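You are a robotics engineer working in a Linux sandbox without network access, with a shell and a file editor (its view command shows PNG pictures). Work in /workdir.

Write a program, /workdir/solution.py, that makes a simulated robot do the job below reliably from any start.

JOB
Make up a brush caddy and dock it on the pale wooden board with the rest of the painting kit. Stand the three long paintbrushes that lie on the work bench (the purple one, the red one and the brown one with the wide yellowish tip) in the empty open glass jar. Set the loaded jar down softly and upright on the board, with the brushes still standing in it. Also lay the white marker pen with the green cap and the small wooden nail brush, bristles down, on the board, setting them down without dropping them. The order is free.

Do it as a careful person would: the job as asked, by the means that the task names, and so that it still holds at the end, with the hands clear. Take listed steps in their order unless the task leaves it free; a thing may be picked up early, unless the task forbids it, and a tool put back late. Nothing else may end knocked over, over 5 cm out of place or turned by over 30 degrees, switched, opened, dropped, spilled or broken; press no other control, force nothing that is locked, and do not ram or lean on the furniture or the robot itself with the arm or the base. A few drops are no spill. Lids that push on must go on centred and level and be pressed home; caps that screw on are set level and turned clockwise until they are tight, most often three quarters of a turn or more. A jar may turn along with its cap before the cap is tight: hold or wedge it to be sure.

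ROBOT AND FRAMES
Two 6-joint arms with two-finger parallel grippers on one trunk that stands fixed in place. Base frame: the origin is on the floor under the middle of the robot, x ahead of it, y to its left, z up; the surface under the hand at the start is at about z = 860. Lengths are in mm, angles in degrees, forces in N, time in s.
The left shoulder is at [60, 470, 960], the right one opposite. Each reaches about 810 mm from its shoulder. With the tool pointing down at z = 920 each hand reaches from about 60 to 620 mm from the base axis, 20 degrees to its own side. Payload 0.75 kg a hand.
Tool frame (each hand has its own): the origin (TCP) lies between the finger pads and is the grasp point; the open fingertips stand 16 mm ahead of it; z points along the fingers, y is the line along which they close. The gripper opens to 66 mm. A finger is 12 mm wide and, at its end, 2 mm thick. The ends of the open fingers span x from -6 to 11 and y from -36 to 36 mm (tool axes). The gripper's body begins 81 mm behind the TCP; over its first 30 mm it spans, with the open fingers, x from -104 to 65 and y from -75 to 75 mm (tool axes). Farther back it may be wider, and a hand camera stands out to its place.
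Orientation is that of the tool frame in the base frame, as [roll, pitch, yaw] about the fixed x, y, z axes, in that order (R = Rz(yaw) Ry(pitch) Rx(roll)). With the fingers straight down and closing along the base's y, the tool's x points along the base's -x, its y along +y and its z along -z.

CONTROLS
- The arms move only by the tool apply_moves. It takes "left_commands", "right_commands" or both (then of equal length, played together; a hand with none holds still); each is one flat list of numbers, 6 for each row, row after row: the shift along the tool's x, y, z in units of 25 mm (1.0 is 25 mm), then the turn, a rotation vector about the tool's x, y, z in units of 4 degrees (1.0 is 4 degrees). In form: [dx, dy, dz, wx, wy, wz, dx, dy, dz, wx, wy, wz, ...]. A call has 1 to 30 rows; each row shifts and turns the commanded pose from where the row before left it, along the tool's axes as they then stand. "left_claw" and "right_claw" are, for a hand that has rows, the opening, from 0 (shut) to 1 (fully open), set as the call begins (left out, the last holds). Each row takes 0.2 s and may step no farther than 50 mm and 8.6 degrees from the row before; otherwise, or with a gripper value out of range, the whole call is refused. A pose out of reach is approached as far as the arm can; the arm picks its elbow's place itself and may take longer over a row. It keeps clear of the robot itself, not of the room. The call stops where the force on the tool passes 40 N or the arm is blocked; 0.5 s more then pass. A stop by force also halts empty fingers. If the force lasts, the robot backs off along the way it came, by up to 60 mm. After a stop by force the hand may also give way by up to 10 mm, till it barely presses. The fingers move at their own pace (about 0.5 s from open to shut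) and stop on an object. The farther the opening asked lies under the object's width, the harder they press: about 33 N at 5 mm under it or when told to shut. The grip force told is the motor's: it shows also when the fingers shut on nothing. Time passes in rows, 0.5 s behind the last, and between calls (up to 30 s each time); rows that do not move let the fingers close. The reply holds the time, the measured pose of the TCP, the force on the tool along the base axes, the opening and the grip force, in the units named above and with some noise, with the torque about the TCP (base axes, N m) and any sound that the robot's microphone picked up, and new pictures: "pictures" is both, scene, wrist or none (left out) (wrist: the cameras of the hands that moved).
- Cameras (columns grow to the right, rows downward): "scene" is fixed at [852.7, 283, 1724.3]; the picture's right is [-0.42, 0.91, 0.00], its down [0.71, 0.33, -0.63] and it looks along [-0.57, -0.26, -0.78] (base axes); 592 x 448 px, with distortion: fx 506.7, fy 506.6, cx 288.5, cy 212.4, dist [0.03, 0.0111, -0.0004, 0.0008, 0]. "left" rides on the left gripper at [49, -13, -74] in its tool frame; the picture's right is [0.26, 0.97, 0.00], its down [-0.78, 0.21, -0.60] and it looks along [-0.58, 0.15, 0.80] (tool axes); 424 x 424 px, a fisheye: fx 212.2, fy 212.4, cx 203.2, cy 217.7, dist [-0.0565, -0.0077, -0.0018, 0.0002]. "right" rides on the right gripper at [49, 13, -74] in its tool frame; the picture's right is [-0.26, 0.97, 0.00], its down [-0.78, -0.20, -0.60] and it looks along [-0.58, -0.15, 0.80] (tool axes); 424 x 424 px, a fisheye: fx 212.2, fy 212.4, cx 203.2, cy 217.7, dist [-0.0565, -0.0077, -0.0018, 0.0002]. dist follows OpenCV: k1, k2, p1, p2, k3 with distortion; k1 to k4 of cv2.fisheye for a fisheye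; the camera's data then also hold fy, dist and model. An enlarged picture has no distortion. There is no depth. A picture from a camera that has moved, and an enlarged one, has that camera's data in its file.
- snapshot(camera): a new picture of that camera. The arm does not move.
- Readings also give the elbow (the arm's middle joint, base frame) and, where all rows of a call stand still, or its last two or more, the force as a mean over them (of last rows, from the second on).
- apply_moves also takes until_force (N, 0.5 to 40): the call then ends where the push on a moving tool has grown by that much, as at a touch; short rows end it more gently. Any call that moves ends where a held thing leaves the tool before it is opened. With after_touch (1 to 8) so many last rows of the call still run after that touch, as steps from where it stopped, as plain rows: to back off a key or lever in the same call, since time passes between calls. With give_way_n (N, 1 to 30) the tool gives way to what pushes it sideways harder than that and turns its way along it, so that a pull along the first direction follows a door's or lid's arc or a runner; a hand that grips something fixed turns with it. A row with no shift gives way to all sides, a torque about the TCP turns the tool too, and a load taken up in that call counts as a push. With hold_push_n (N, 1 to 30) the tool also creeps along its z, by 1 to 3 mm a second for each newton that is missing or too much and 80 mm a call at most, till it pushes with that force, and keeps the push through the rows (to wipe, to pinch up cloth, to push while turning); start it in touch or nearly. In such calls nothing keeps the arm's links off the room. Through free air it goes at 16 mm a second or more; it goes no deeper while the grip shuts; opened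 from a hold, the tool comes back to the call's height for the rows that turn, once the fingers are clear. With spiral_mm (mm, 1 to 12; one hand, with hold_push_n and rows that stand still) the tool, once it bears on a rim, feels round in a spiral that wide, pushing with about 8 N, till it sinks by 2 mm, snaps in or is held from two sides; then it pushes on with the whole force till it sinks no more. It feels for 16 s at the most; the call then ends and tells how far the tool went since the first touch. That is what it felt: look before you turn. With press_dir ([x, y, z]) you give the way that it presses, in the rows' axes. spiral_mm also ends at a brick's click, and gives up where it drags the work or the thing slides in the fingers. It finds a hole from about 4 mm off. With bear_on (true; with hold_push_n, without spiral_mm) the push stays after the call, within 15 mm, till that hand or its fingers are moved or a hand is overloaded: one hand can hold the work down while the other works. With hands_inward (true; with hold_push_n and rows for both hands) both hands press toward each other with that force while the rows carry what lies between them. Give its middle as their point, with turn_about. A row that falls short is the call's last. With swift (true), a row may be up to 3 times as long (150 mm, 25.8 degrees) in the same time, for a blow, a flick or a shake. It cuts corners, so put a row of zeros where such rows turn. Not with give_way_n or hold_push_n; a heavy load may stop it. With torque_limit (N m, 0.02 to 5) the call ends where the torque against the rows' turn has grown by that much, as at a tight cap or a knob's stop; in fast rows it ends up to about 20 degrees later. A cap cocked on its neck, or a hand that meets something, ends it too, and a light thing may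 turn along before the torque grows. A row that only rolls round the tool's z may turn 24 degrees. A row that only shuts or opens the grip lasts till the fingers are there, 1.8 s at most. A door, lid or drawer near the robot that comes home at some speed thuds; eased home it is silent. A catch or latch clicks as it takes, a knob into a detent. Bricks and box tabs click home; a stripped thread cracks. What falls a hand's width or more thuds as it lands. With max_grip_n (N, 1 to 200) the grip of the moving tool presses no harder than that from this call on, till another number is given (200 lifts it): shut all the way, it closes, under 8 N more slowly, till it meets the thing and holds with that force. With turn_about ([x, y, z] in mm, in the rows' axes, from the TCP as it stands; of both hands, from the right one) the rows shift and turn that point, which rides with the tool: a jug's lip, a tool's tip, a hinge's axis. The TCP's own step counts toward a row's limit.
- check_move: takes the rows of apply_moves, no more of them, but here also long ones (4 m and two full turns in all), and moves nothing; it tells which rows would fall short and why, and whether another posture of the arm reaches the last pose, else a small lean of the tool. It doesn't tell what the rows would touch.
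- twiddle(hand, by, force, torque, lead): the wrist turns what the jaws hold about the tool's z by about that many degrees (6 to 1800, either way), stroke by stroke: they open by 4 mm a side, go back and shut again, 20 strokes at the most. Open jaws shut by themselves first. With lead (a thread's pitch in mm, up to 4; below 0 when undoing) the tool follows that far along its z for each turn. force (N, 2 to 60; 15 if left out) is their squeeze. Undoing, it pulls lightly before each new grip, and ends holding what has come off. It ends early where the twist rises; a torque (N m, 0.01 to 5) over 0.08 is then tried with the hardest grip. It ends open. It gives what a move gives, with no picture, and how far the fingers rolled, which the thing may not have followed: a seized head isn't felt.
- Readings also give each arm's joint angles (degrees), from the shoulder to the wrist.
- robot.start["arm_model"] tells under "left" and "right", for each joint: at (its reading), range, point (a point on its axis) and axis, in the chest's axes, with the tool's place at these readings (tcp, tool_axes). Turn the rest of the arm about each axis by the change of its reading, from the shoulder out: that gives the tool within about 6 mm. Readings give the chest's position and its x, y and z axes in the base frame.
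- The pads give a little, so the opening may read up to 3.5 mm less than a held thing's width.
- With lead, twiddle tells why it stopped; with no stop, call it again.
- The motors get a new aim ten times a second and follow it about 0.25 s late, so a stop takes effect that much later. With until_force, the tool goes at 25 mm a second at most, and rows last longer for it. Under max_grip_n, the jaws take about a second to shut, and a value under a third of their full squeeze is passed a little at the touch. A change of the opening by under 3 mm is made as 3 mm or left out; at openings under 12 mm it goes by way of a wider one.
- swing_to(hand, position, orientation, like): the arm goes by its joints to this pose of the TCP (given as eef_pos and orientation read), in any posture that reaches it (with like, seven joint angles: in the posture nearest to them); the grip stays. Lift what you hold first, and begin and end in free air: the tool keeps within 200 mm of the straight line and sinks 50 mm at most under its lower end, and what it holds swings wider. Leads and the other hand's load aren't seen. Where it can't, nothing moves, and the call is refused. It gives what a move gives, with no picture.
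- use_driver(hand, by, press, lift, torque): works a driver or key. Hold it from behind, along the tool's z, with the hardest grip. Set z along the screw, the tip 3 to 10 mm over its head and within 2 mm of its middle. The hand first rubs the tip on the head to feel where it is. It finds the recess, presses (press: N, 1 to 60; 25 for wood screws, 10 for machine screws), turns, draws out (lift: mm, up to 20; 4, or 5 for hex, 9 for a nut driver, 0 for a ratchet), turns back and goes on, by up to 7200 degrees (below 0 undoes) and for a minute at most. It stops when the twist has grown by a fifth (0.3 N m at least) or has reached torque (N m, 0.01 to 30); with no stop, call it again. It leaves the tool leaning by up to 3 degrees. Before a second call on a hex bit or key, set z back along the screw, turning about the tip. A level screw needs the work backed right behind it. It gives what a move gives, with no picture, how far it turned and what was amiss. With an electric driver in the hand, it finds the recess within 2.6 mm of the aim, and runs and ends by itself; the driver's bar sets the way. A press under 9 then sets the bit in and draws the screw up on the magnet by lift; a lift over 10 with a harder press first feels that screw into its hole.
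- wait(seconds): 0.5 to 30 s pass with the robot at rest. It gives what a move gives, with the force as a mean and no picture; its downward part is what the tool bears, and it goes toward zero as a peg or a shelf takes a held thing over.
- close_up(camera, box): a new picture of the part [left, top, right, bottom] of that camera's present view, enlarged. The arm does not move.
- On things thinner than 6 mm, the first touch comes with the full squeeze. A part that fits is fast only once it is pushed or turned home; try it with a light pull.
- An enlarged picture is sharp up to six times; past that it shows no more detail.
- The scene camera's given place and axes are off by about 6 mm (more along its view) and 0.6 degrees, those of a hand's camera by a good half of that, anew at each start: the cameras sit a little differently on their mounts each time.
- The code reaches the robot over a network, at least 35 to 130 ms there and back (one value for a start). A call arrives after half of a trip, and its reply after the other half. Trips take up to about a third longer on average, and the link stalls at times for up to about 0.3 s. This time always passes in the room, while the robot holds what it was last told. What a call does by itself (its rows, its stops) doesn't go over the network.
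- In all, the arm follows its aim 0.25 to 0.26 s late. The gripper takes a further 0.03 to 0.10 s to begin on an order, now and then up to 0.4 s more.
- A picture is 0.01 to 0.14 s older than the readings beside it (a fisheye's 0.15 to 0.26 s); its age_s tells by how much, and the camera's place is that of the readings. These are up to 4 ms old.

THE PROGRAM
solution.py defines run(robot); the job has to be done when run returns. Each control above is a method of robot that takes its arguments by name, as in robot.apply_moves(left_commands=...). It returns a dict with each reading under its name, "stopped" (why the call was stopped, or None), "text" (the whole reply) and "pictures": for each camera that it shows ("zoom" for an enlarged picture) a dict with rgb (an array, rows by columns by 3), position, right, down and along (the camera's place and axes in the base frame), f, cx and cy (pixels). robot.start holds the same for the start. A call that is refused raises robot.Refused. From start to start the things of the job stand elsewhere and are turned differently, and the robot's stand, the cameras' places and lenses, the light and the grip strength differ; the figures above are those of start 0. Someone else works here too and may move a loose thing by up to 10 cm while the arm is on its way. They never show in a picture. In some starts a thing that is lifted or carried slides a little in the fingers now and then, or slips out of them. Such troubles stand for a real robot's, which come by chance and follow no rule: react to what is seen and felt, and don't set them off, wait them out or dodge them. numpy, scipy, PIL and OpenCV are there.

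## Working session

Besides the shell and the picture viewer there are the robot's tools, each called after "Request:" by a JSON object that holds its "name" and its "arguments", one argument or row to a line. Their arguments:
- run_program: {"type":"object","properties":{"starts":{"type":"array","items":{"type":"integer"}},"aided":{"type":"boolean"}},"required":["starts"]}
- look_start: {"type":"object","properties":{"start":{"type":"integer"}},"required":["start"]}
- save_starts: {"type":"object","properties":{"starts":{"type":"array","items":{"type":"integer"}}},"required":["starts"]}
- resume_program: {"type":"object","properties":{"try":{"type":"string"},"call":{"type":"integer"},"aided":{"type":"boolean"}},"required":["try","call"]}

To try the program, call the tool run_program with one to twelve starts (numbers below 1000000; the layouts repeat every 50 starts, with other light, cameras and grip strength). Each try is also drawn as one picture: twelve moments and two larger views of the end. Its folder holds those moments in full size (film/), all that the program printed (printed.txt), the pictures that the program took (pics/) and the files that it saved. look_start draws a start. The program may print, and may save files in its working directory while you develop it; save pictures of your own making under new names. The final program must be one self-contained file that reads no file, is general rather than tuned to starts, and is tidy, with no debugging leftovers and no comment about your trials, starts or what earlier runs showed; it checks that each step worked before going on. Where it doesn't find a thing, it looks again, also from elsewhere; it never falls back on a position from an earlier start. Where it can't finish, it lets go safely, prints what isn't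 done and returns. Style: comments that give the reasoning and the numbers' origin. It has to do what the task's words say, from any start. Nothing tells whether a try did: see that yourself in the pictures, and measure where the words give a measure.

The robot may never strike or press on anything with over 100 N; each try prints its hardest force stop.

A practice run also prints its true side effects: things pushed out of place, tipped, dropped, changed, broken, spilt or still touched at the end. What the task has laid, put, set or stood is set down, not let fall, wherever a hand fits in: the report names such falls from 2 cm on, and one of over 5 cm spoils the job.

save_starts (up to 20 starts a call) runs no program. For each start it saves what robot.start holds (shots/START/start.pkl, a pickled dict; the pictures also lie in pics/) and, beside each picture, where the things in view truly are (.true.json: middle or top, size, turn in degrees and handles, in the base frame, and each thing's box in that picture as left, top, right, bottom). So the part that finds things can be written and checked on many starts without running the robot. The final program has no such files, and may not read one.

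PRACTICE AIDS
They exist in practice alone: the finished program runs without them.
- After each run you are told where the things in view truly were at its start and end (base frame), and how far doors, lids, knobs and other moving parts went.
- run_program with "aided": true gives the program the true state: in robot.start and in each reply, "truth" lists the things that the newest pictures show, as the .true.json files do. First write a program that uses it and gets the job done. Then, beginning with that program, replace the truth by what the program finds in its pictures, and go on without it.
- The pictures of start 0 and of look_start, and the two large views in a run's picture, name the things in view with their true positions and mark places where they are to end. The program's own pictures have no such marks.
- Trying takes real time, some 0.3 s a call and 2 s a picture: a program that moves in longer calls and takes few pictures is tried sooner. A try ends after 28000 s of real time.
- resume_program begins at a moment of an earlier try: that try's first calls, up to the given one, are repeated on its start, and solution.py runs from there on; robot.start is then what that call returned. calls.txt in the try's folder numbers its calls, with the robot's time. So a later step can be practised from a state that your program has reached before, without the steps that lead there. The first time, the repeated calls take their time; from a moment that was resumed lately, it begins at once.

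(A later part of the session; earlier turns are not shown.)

Request:
{"name": "run_program", "arguments": {
  "starts": [63,107,663,66,150,155,86,181],
  "aided": true
}}

```text
start 63: the program ran to its end; ended at 358 s after 228 calls; force stops 0; side effects: none; picture: runs/031_start63/film.png
truly, at the start (base frame, mm): purple flat brush middle [590.0, 203.0, 865.0], turned 5.0 degrees; open empty jar middle [552.0, 59.0, 903.0], turned -39.0 degrees; red flat brush middle [425.0, 397.0, 865.0], turned 155.0 degrees; wide bristle brush middle [495.0, -194.0, 865.0], turned -74.0 degrees; birch painting panel middle [421.0, 34.0, 869.0], turned 94.0 degrees; marker pen middle [308.0, 286.0, 869.0], turned 88.0 degrees; nail brush middle [384.0, -244.0, 877.0], turned 22.0 degrees; pestle middle [407.0, 779.0, 954.0], turned -34.0 degrees; mortar middle [436.0, 760.0, 905.0], turned -60.0 degrees; weighing dish middle [450.0, 590.0, 875.0], turned -90.0 degrees; porcelain muller middle [585.0, 610.0, 911.0], turned -90.0 degrees
truly, at the end (base frame, mm): purple flat brush middle [462.0, -13.0, 975.0], turned 2.0 degrees; open empty jar middle [441.0, -24.0, 921.0], turned -37.0 degrees; red flat brush middle [461.0, -23.0, 967.0], turned -6.0 degrees; wide bristle brush middle [460.0, -34.0, 970.0], turned -13.0 degrees; birch painting panel middle [419.0, 34.0, 869.0], turned 94.0 degrees; marker pen middle [376.0, 34.0, 887.0], turned 91.0 degrees; nail brush middle [430.0, 109.0, 895.0], turned -127.0 degrees; recipe card middle [380.0, -730.0, 860.0], its own corners [[338.0, -669.0, 860.0], [346.0, -796.0, 860.0], [422.0, -791.0, 860.0], [413.0, -664.0, 860.0]], 100% lying open; batch stamp middle [530.0, -670.0, 899.0],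 turned -90.0 degrees
truly, parts that move: right hot plate heat dial turns from 210 (shut) to 0 (open) degrees: 210 at the start, 210 to 210 on the way, 210 at the end
BAD ['nail brush'] calls 229 cpu 41 inset [9, -26, -2] apart [8, 21, 30] | ~21 marker pen [ 12 -80   0]; 21 the marker is not where it was; ~55 red flat b [ 3  1 35]; ~60 red flat b [  44 -211   81]; ~66 red flat b [-2 -1 54]; ~67 red flat b [-1  1 70]; ~68 red flat b [ 67 -80  -3]; ~71 red flat b [ 18 -54 -13]; 72 tip at [  17.  142. -182.]

start 107: the program ran to its end; ended at 332 s after 193 calls; force stops 0; side effects: none; picture: runs/031_start107/film.png
truly, at the start (base frame, mm): purple flat brush middle [521.0, 160.0, 865.0], turned 78.0 degrees; open empty jar middle [514.0, -2.0, 903.0], turned 85.0 degrees; red flat brush middle [398.0, 319.0, 865.0], turned 90.0 degrees; wide bristle brush middle [445.0, -138.0, 865.0], turned 169.0 degrees; birch painting panel middle [358.0, 9.0, 869.0], turned 86.0 degrees; marker pen middle [317.0, 269.0, 869.0], turned -101.0 degrees; nail brush middle [412.0, -268.0, 877.0], turned 146.0 degrees
truly, at the end (base frame, mm): purple flat brush middle [521.0, 160.0, 865.0], turned 78.0 degrees; open empty jar middle [383.0, 51.0, 921.0], turned 85.0 degrees; red flat brush middle [403.0, 45.0, 967.0], turned -14.0 degrees; wide bristle brush middle [400.0, 36.0, 972.0], turned -10.0 degrees; birch painting panel middle [358.0, 9.0, 869.0], turned 86.0 degrees; marker pen middle [315.0, 9.0, 887.0], turned 90.0 degrees; nail brush middle [371.0, -28.0, 895.0], turned -51.0 degrees; weighing dish middle [450.0, 590.0, 875.0], turned -90.0 degrees; recipe card middle [380.0, -730.0, 860.0], its own corners [[338.0, -669.0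, 860.0], [347.0, -796.0, 860.0], [422.0, -791.0, 860.0], [413.0, -664.0, 860.0]], 100% lying open; pestle middle [407.0, 779.0, 954.0], turned -34.0 degrees; mortar middle [436.0, 760.0, 905.0], turned -60.0 degrees; porcelain muller middle [585.0, 610.0, 911.0], turned -90.0 degrees
BAD ['purple brush'] calls 194 cpu 51 inset [8, 8, 9] apart [8, 25, 11] | 39 touch marker foot 877; 70 the brown brush is not where it was; ~82 red flat b [ 2  0 32]; ~84 red flat b [-1  0 71]; ~85 red flat b [  62 -215   17]; ~91 red flat b [-4 -3 44]; ~92 red flat b [ 1  1 44]; ~93 red flat b [  22 -106   24]; ~95 red flat b [42  0 -6]

start 663: the program ran to its end; ended at 293 s after 189 calls; force stops 0; side effects: none; picture: runs/031_start663/film.png
truly, at the start (base frame, mm): purple flat brush middle [590.0, 203.0, 865.0], turned 5.0 degrees; open empty jar middle [552.0, 59.0, 903.0], turned -39.0 degrees; red flat brush middle [425.0, 397.0, 865.0], turned 155.0 degrees; wide bristle brush middle [495.0, -194.0, 865.0], turned -74.0 degrees; birch painting panel middle [421.0, 34.0, 869.0], turned 94.0 degrees; marker pen middle [308.0, 286.0, 869.0], turned 88.0 degrees; nail brush middle [384.0, -244.0, 877.0], turned 23.0 degrees
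truly, at the end (base frame, mm): purple flat brush middle [470.0, -2.0, 974.0], turned -11.0 degrees; open empty jar middle [447.0, -8.0, 921.0], turned -59.0 degrees; red flat brush middle [462.0, -23.0, 968.0], turned -21.0 degrees; wide bristle brush middle [468.0, -13.0, 970.0], turned -16.0 degrees; birch painting panel middle [419.0, 34.0, 869.0], turned 94.0 degrees; marker pen middle [377.0, 30.0, 887.0], turned 90.0 degrees; nail brush middle [438.0, 80.0, 895.0], turned -130.0 degrees; recipe card middle [380.0, -730.0, 860.0], its own corners [[338.0, -669.0, 860.0], [347.0, -796.0, 860.0], [422.0, -791.0, 860.0], [413.0, -664.0, 860.0]], 100% lying open; batch stamp middle [530.0, -670.0, 899.0], turned -90.0 degrees; porcelain muller middle [585.0, 610.0, 911.0], turned -90.0 degrees
truly, parts that move: right hot plate heat dial turns from 210 (shut) to 0 (open) degrees: 210 at the start, 210 to 210 on the way, 210 at the end
OK calls 190 cpu 32 inset [9, 2, 6] apart [12, 28, 18] | ~53 red flat b [ 2  0 33]; ~55 red flat b [  42 -214   94]; ~60 red flat b [-1 -1 55]; ~61 red flat b [-2  0 72]; ~62 red flat b [ 65 -80  -5]; ~65 red flat b [ 22 -48  -9]; 66 tip at [  17.  142. -182.]; ~67 red flat b [  9   2 -47]; ~68 red flat b [ -9   1 -48]

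start 66: the program ran to its end; ended at 290 s after 186 calls; force stops 0; side effects: none; picture: runs/031_start66/film.png
truly, at the start (base frame, mm): purple flat brush middle [465.0, 391.0, 865.0], turned -85.0 degrees; open empty jar middle [474.0, 17.0, 903.0], turned 165.0 degrees; red flat brush middle [348.0, 323.0, 865.0], turned -63.0 degrees; wide bristle brush middle [356.0, -148.0, 865.0], turned 0.0 degrees; birch painting panel middle [297.0, 55.0, 869.0], turned 100.0 degrees; marker pen middle [269.0, 347.0, 869.0], turned 89.0 degrees; nail brush middle [299.0, -199.0, 877.0], turned 179.0 degrees; batch stamp middle [480.0, -670.0, 899.0], turned -90.0 degrees; recipe card middle [330.0, -730.0, 860.0], its own corners [[288.0, -669.0, 860.0], [297.0, -796.0, 860.0], [372.0, -791.0, 860.0], [363.0, -664.0, 860.0]], 100% lying open; pigment spoon middle [600.0, 275.0, 867.0], turned 5.0 degrees; weighing dish middle [400.0, 590.0, 875.0], turned -90.0 degrees; granite grinding slab middle [615.0, 435.0, 870.0], turned -87.0 degrees; navy jar lid middle [634.0, 131.0, 865.0], turned -90.0 degrees
truly, at the end (base frame, mm): purple flat brush middle [332.0, 108.0, 974.0], turned -5.0 degrees; open empty jar middle [309.0, 103.0, 921.0], turned 164.0 degrees; red flat brush middle [329.0, 98.0, 967.0], turned -12.0 degrees; wide bristle brush middle [326.0, 88.0, 971.0], turned -16.0 degrees; birch painting panel middle [293.0, 54.0, 869.0], turned 99.0 degrees; marker pen middle [253.0, 57.0, 887.0], turned -83.0 degrees; nail brush middle [319.0, 20.0, 895.0], turned -44.0 degrees; weighing dish middle [400.0, 590.0, 875.0], turned -90.0 degrees; pestle middle [357.0, 779.0, 954.0], turned -34.0 degrees; recipe card middle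 [330.0, -730.0, 860.0], its own corners [[288.0, -669.0, 860.0], [297.0, -796.0, 860.0], [372.0, -791.0, 860.0], [363.0, -664.0, 860.0]], 100% lying open; porcelain muller middle [535.0, 610.0, 911.0], turned -90.0 degrees; mortar middle [386.0, 760.0, 905.0], turned -60.0 degrees; granite grinding slab middle [615.0, 435.0, 870.0], turned -87.0 degrees
truly, parts that move: right hot plate heat dial turns from 210 (shut) to 0 (open) degrees: 210 at the start, 210 to 210 on the way, 210 at the end; left hot plate heat dial turns from 210 (shut) to 0 (open) degrees: 210 at the start, 210 to 210 on the way, 210 at the end
OK calls 187 cpu 31 inset [13, 6, 8] apart [12, 18, 10] |

start 150: the program ran to its end; ended at 398 s after 230 calls; force stops 0; side effects: none; picture: runs/031_start150/film.png
truly, at the start (base frame, mm): purple flat brush middle [450.0, 325.0, 865.0], turned 97.0 degrees; open empty jar middle [501.0, 111.0, 903.0], turned -76.0 degrees; red flat brush middle [321.0, 403.0, 865.0], turned -155.0 degrees; wide bristle brush middle [465.0, -208.0, 865.0], turned 83.0 degrees; birch painting panel middle [322.0, 36.0, 869.0], turned -10.0 degrees; marker pen middle [365.0, 255.0, 869.0], turned -119.0 degrees; nail brush middle [349.0, -208.0, 877.0], turned 12.0 degrees; batch stamp middle [480.0, -670.0, 899.0], turned -90.0 degrees; recipe card middle [330.0, -730.0, 860.0], its own corners [[288.0, -669.0, 860.0], [297.0, -796.0, 860.0], [372.0, -791.0, 860.0], [363.0, -664.0, 860.0]], 100% lying open; pigment spoon middle [600.0, 275.0, 867.0], turned 5.0 degrees
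truly, at the end (base frame, mm): purple flat brush middle [383.0, 10.0, 973.0], turned -3.0 degrees; open empty jar middle [359.0, 12.0, 921.0], turned -77.0 degrees; red flat brush middle [379.0, 20.0, 968.0], turned -2.0 degrees; wide bristle brush middle [379.0, 0.0, 972.0], turned -2.0 degrees; birch painting panel middle [322.0, 34.0, 869.0], turned -10.0 degrees; marker pen middle [327.0, 81.0, 887.0], turned 168.0 degrees; nail brush middle [349.0, -208.0, 877.0], turned 12.0 degrees; weighing dish middle [400.0, 590.0, 875.0], turned -90.0 degrees; pestle middle [357.0, 779.0, 954.0], turned -34.0 degrees; recipe card middle [330.0, -730.0, 860.0], its own corners [[288.0, -669.0, 860.0], [297.0, -796.0, 860.0], [372.0, -791.0, 860.0], [363.0, -664.0, 860.0]], 100% lying open; porcelain muller middle [535.0, 610.0, 911.0], turned -90.0 degrees; mortar middle [386.0, 760.0, 905.0], turned -60.0 degrees; batch stamp middle [480.0, -670.0, 899.0], turned -90.0 degrees; granite grinding slab middle [615.0, 435.0, 870.0], turned -87.0 degrees
truly, parts that move: right hot plate heat dial turns from 210 (shut) to 0 (open) degrees: 210 at the start, 210 to 210 on the way, 210 at the end
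BAD ['nail brush'] calls 231 cpu 51 inset [6, -199, 16] apart [30, 17, 30] | 48 the nail brush is not where it was; 59 the fingers did not get the nail brush (opening 0 mm); 126 the nail brush is not where it was; 187 the nail brush is not where it was; 192 the nail brush is not where it was; 202 the fingers did not get the nail brush (opening 0 mm); 230 Not in place: nail brush

start 155: the program ran to its end; ended at 316 s after 207 calls; force stops 0; side effects: none; picture: runs/031_start155/film.png
truly, at the start (base frame, mm): purple flat brush middle [434.0, 170.0, 865.0], turned -92.0 degrees; open empty jar middle [493.0, -35.0, 903.0], turned -17.0 degrees; red flat brush middle [393.0, 224.0, 865.0], turned 86.0 degrees; wide bristle brush middle [469.0, -391.0, 865.0], turned 109.0 degrees; birch painting panel middle [319.0, -84.0, 869.0], turned -66.0 degrees; marker pen middle [259.0, 166.0, 869.0], turned 82.0 degrees; nail brush middle [287.0, -304.0, 877.0], turned 51.0 degrees; red pigment jar middle [632.0, -183.0, 917.0], turned -90.0 degrees; red-stained jar lid middle [597.0, -87.0, 865.0], turned 90.0 degrees; lilac tissue middle [599.0, -303.0, 860.0], its own corners [[577.0, -226.0, 860.0], [526.0, -334.0, 860.0], [621.0, -379.0, 860.0], [672.0, -271.0, 860.0]], 100% lying open; pencil middle [621.0, -242.0, 863.0], turned 157.0 degrees; white tissue middle [597.0, -324.0, 861.0], its own corners [[568.0, -250.0, 861.0], [527.0, -362.0, 860.0], [625.0, -398.0, 860.0], [666.0, -286.0, 862.0]], 100% lying open; violet pigment jar middle [670.0, -108.0, 917.0], turned -90.0 degrees; pigment spoon middle [600.0, 175.0, 867.0], turned 5.0 degrees
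truly, at the end (base frame, mm): purple flat brush middle [375.0, -96.0, 976.0], turned 12.0 degrees; open empty jar middle [357.0, -113.0, 921.0], turned -16.0 degrees; red flat brush middle [377.0, -106.0, 967.0], turned 4.0 degrees; wide bristle brush middle [379.0, -116.0, 970.0], turned 1.0 degrees; birch painting panel middle [319.0, -84.0, 869.0], turned -66.0 degrees; marker pen middle [283.0, -108.0, 887.0], turned 114.0 degrees; nail brush middle [320.0, -39.0, 895.0], turned 73.0 degrees; weighing dish middle [400.0, 490.0, 875.0], turned -90.0 degrees; pestle middle [357.0, 679.0, 954.0], turned -34.0 degrees; mortar middle [386.0, 660.0, 905.0], turned -60.0 degrees; porcelain muller middle [535.0, 510.0, 911.0], turned -90.0 degrees
truly, parts that move: right hot plate heat dial turns from 210 (shut) to 0 (open) degrees: 210 at the start, 210 to 210 on the way, 210 at the end
OK calls 208 cpu 35 inset [13, 6, 8] apart [12, 21, 10] | 46 regrip 16

start 86: the program ran to its end; ended at 374 s after 222 calls; force stops 0; side effects: none; picture: runs/031_start86/film.png
truly, at the start (base frame, mm): purple flat brush middle [472.0, 332.0, 865.0], turned 69.0 degrees; open empty jar middle [524.0, 123.0, 903.0], turned -38.0 degrees; red flat brush middle [302.0, 365.0, 865.0], turned -88.0 degrees; wide bristle brush middle [402.0, -156.0, 865.0], turned 13.0 degrees; birch painting panel middle [369.0, 53.0, 869.0], turned -102.0 degrees; marker pen middle [361.0, 247.0, 869.0], turned 90.0 degrees; nail brush middle [346.0, -248.0, 877.0], turned -27.0 degrees; recipe card middle [380.0, -730.0, 860.0], its own corners [[338.0, -669.0, 860.0], [347.0, -796.0, 860.0], [422.0, -791.0, 860.0], [413.0, -664.0, 860.0]], 100% lying open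; batch stamp middle [530.0, -670.0, 899.0], turned -90.0 degrees
truly, at the end (base frame, mm): purple flat brush middle [440.0, 95.0, 972.0], turned 12.0 degrees; open empty jar middle [417.0, 89.0, 921.0], turned -19.0 degrees; red flat brush middle [432.0, 104.0, 969.0], turned 17.0 degrees; wide bristle brush middle [439.0, 85.0, 971.0], turned 13.0 degrees; birch painting panel middle [367.0, 54.0, 869.0], turned -102.0 degrees; marker pen middle [324.0, 69.0, 887.0], turned 77.0 degrees; nail brush middle [362.0, 35.0, 895.0], turned -66.0 degrees; weighing dish middle [450.0, 590.0, 875.0], turned -90.0 degrees; pestle middle [407.0, 779.0, 954.0], turned -34.0 degrees; recipe card middle [380.0, -730.0, 860.0], its own corners [[338.0, -669.0, 860.0], [347.0, -796.0, 860.0], [422.0, -791.0, 860.0], [413.0, -664.0, 860.0]], 100% lying open; mortar middle [436.0, 760.0, 905.0], turned -60.0 degrees; porcelain muller middle [585.0, 610.0, 911.0], turned -90.0 degrees; batch stamp middle [530.0, -670.0, 899.0], turned -90.0 degrees
BAD ['jar'] calls 223 cpu 42 inset [9, 26, -9] apart [-3, 30, 20] | 103 regrip 9; 186 the jar does not show between the fingers

start 181: the program ran to its end; ended at 317 s after 200 calls; force stops 0; side effects: none; picture: runs/031_start181/film.png
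truly, at the start (base frame, mm): purple flat brush middle [408.0, 200.0, 865.0], turned -87.0 degrees; open empty jar middle [504.0, -5.0, 903.0], turned 111.0 degrees; red flat brush middle [344.0, 274.0, 865.0], turned -96.0 degrees; wide bristle brush middle [420.0, -334.0, 865.0], turned -115.0 degrees; birch painting panel middle [352.0, -3.0, 869.0], turned -1.0 degrees; marker pen middle [279.0, 298.0, 869.0], turned -107.0 degrees; nail brush middle [276.0, -163.0, 877.0], turned 133.0 degrees; pigment spoon middle [600.0, 225.0, 867.0], turned 5.0 degrees; navy jar lid middle [634.0, 81.0, 865.0], turned -90.0 degrees; red pigment jar middle [632.0, -133.0, 917.0], turned -90.0 degrees; red-stained jar lid middle [597.0, -38.0, 865.0], turned 90.0 degrees
truly, at the end (base frame, mm): purple flat brush middle [388.0, -44.0, 977.0], turned -75.0 degrees; open empty jar middle [398.0, -23.0, 921.0], turned 110.0 degrees; red flat brush middle [420.0, -32.0, 971.0], turned -18.0 degrees; wide bristle brush middle [418.0, -13.0, 970.0], turned 16.0 degrees; birch painting panel middle [353.0, -7.0, 869.0], turned -1.0 degrees; marker pen middle [349.0, 42.0, 887.0], turned -2.0 degrees; nail brush middle [314.0, -15.0, 895.0], turned -138.0 degrees; weighing dish middle [400.0, 540.0, 875.0], turned -90.0 degrees; pestle middle [357.0, 729.0, 954.0], turned -34.0 degrees; mortar middle [386.0, 710.0, 905.0], turned -60.0 degrees; porcelain muller middle [535.0, 560.0, 911.0], turned -90.0 degrees; recipe card middle [330.0, -780.0, 860.0], its own corners [[288.0, -719.0, 860.0], [296.0, -846.0, 860.0], [372.0, -841.0, 860.0], [363.0, -714.0, 860.0]], 100% lying open; granite grinding slab middle [615.0, 385.0, 870.0], turned -87.0 degrees
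OK calls 201 cpu 31 inset [5, 9, 11] apart [9, 22, 14] |
```

```bash
cd /workdir; ls; wc -l dev/p*.py; for s in 63 107 150 86; do echo "=== $s"; wc -l runs/031_start$s/trace.txt; done
```

```text
dev
pics
runs
shots
solution.py
start0
view
    9 dev/p0_head.py
  106 dev/p1_geom.py
  502 dev/p2_vision.py
  151 dev/p3_arm.py
  153 dev/p4_scene.py
  264 dev/p5_plan.py
  383 dev/p6_job.py
   34 dev/probe_arm.py
   24 dev/probe_head.py
   72 dev/probe_phys.py
   33 dev/probe_push.py
 1731 total
=== 63
254 runs/031_start63/trace.txt
=== 107
265 runs/031_start107/trace.txt
=== 150
272 runs/031_start150/trace.txt
=== 86
239 runs/031_start86/trace.txt
```

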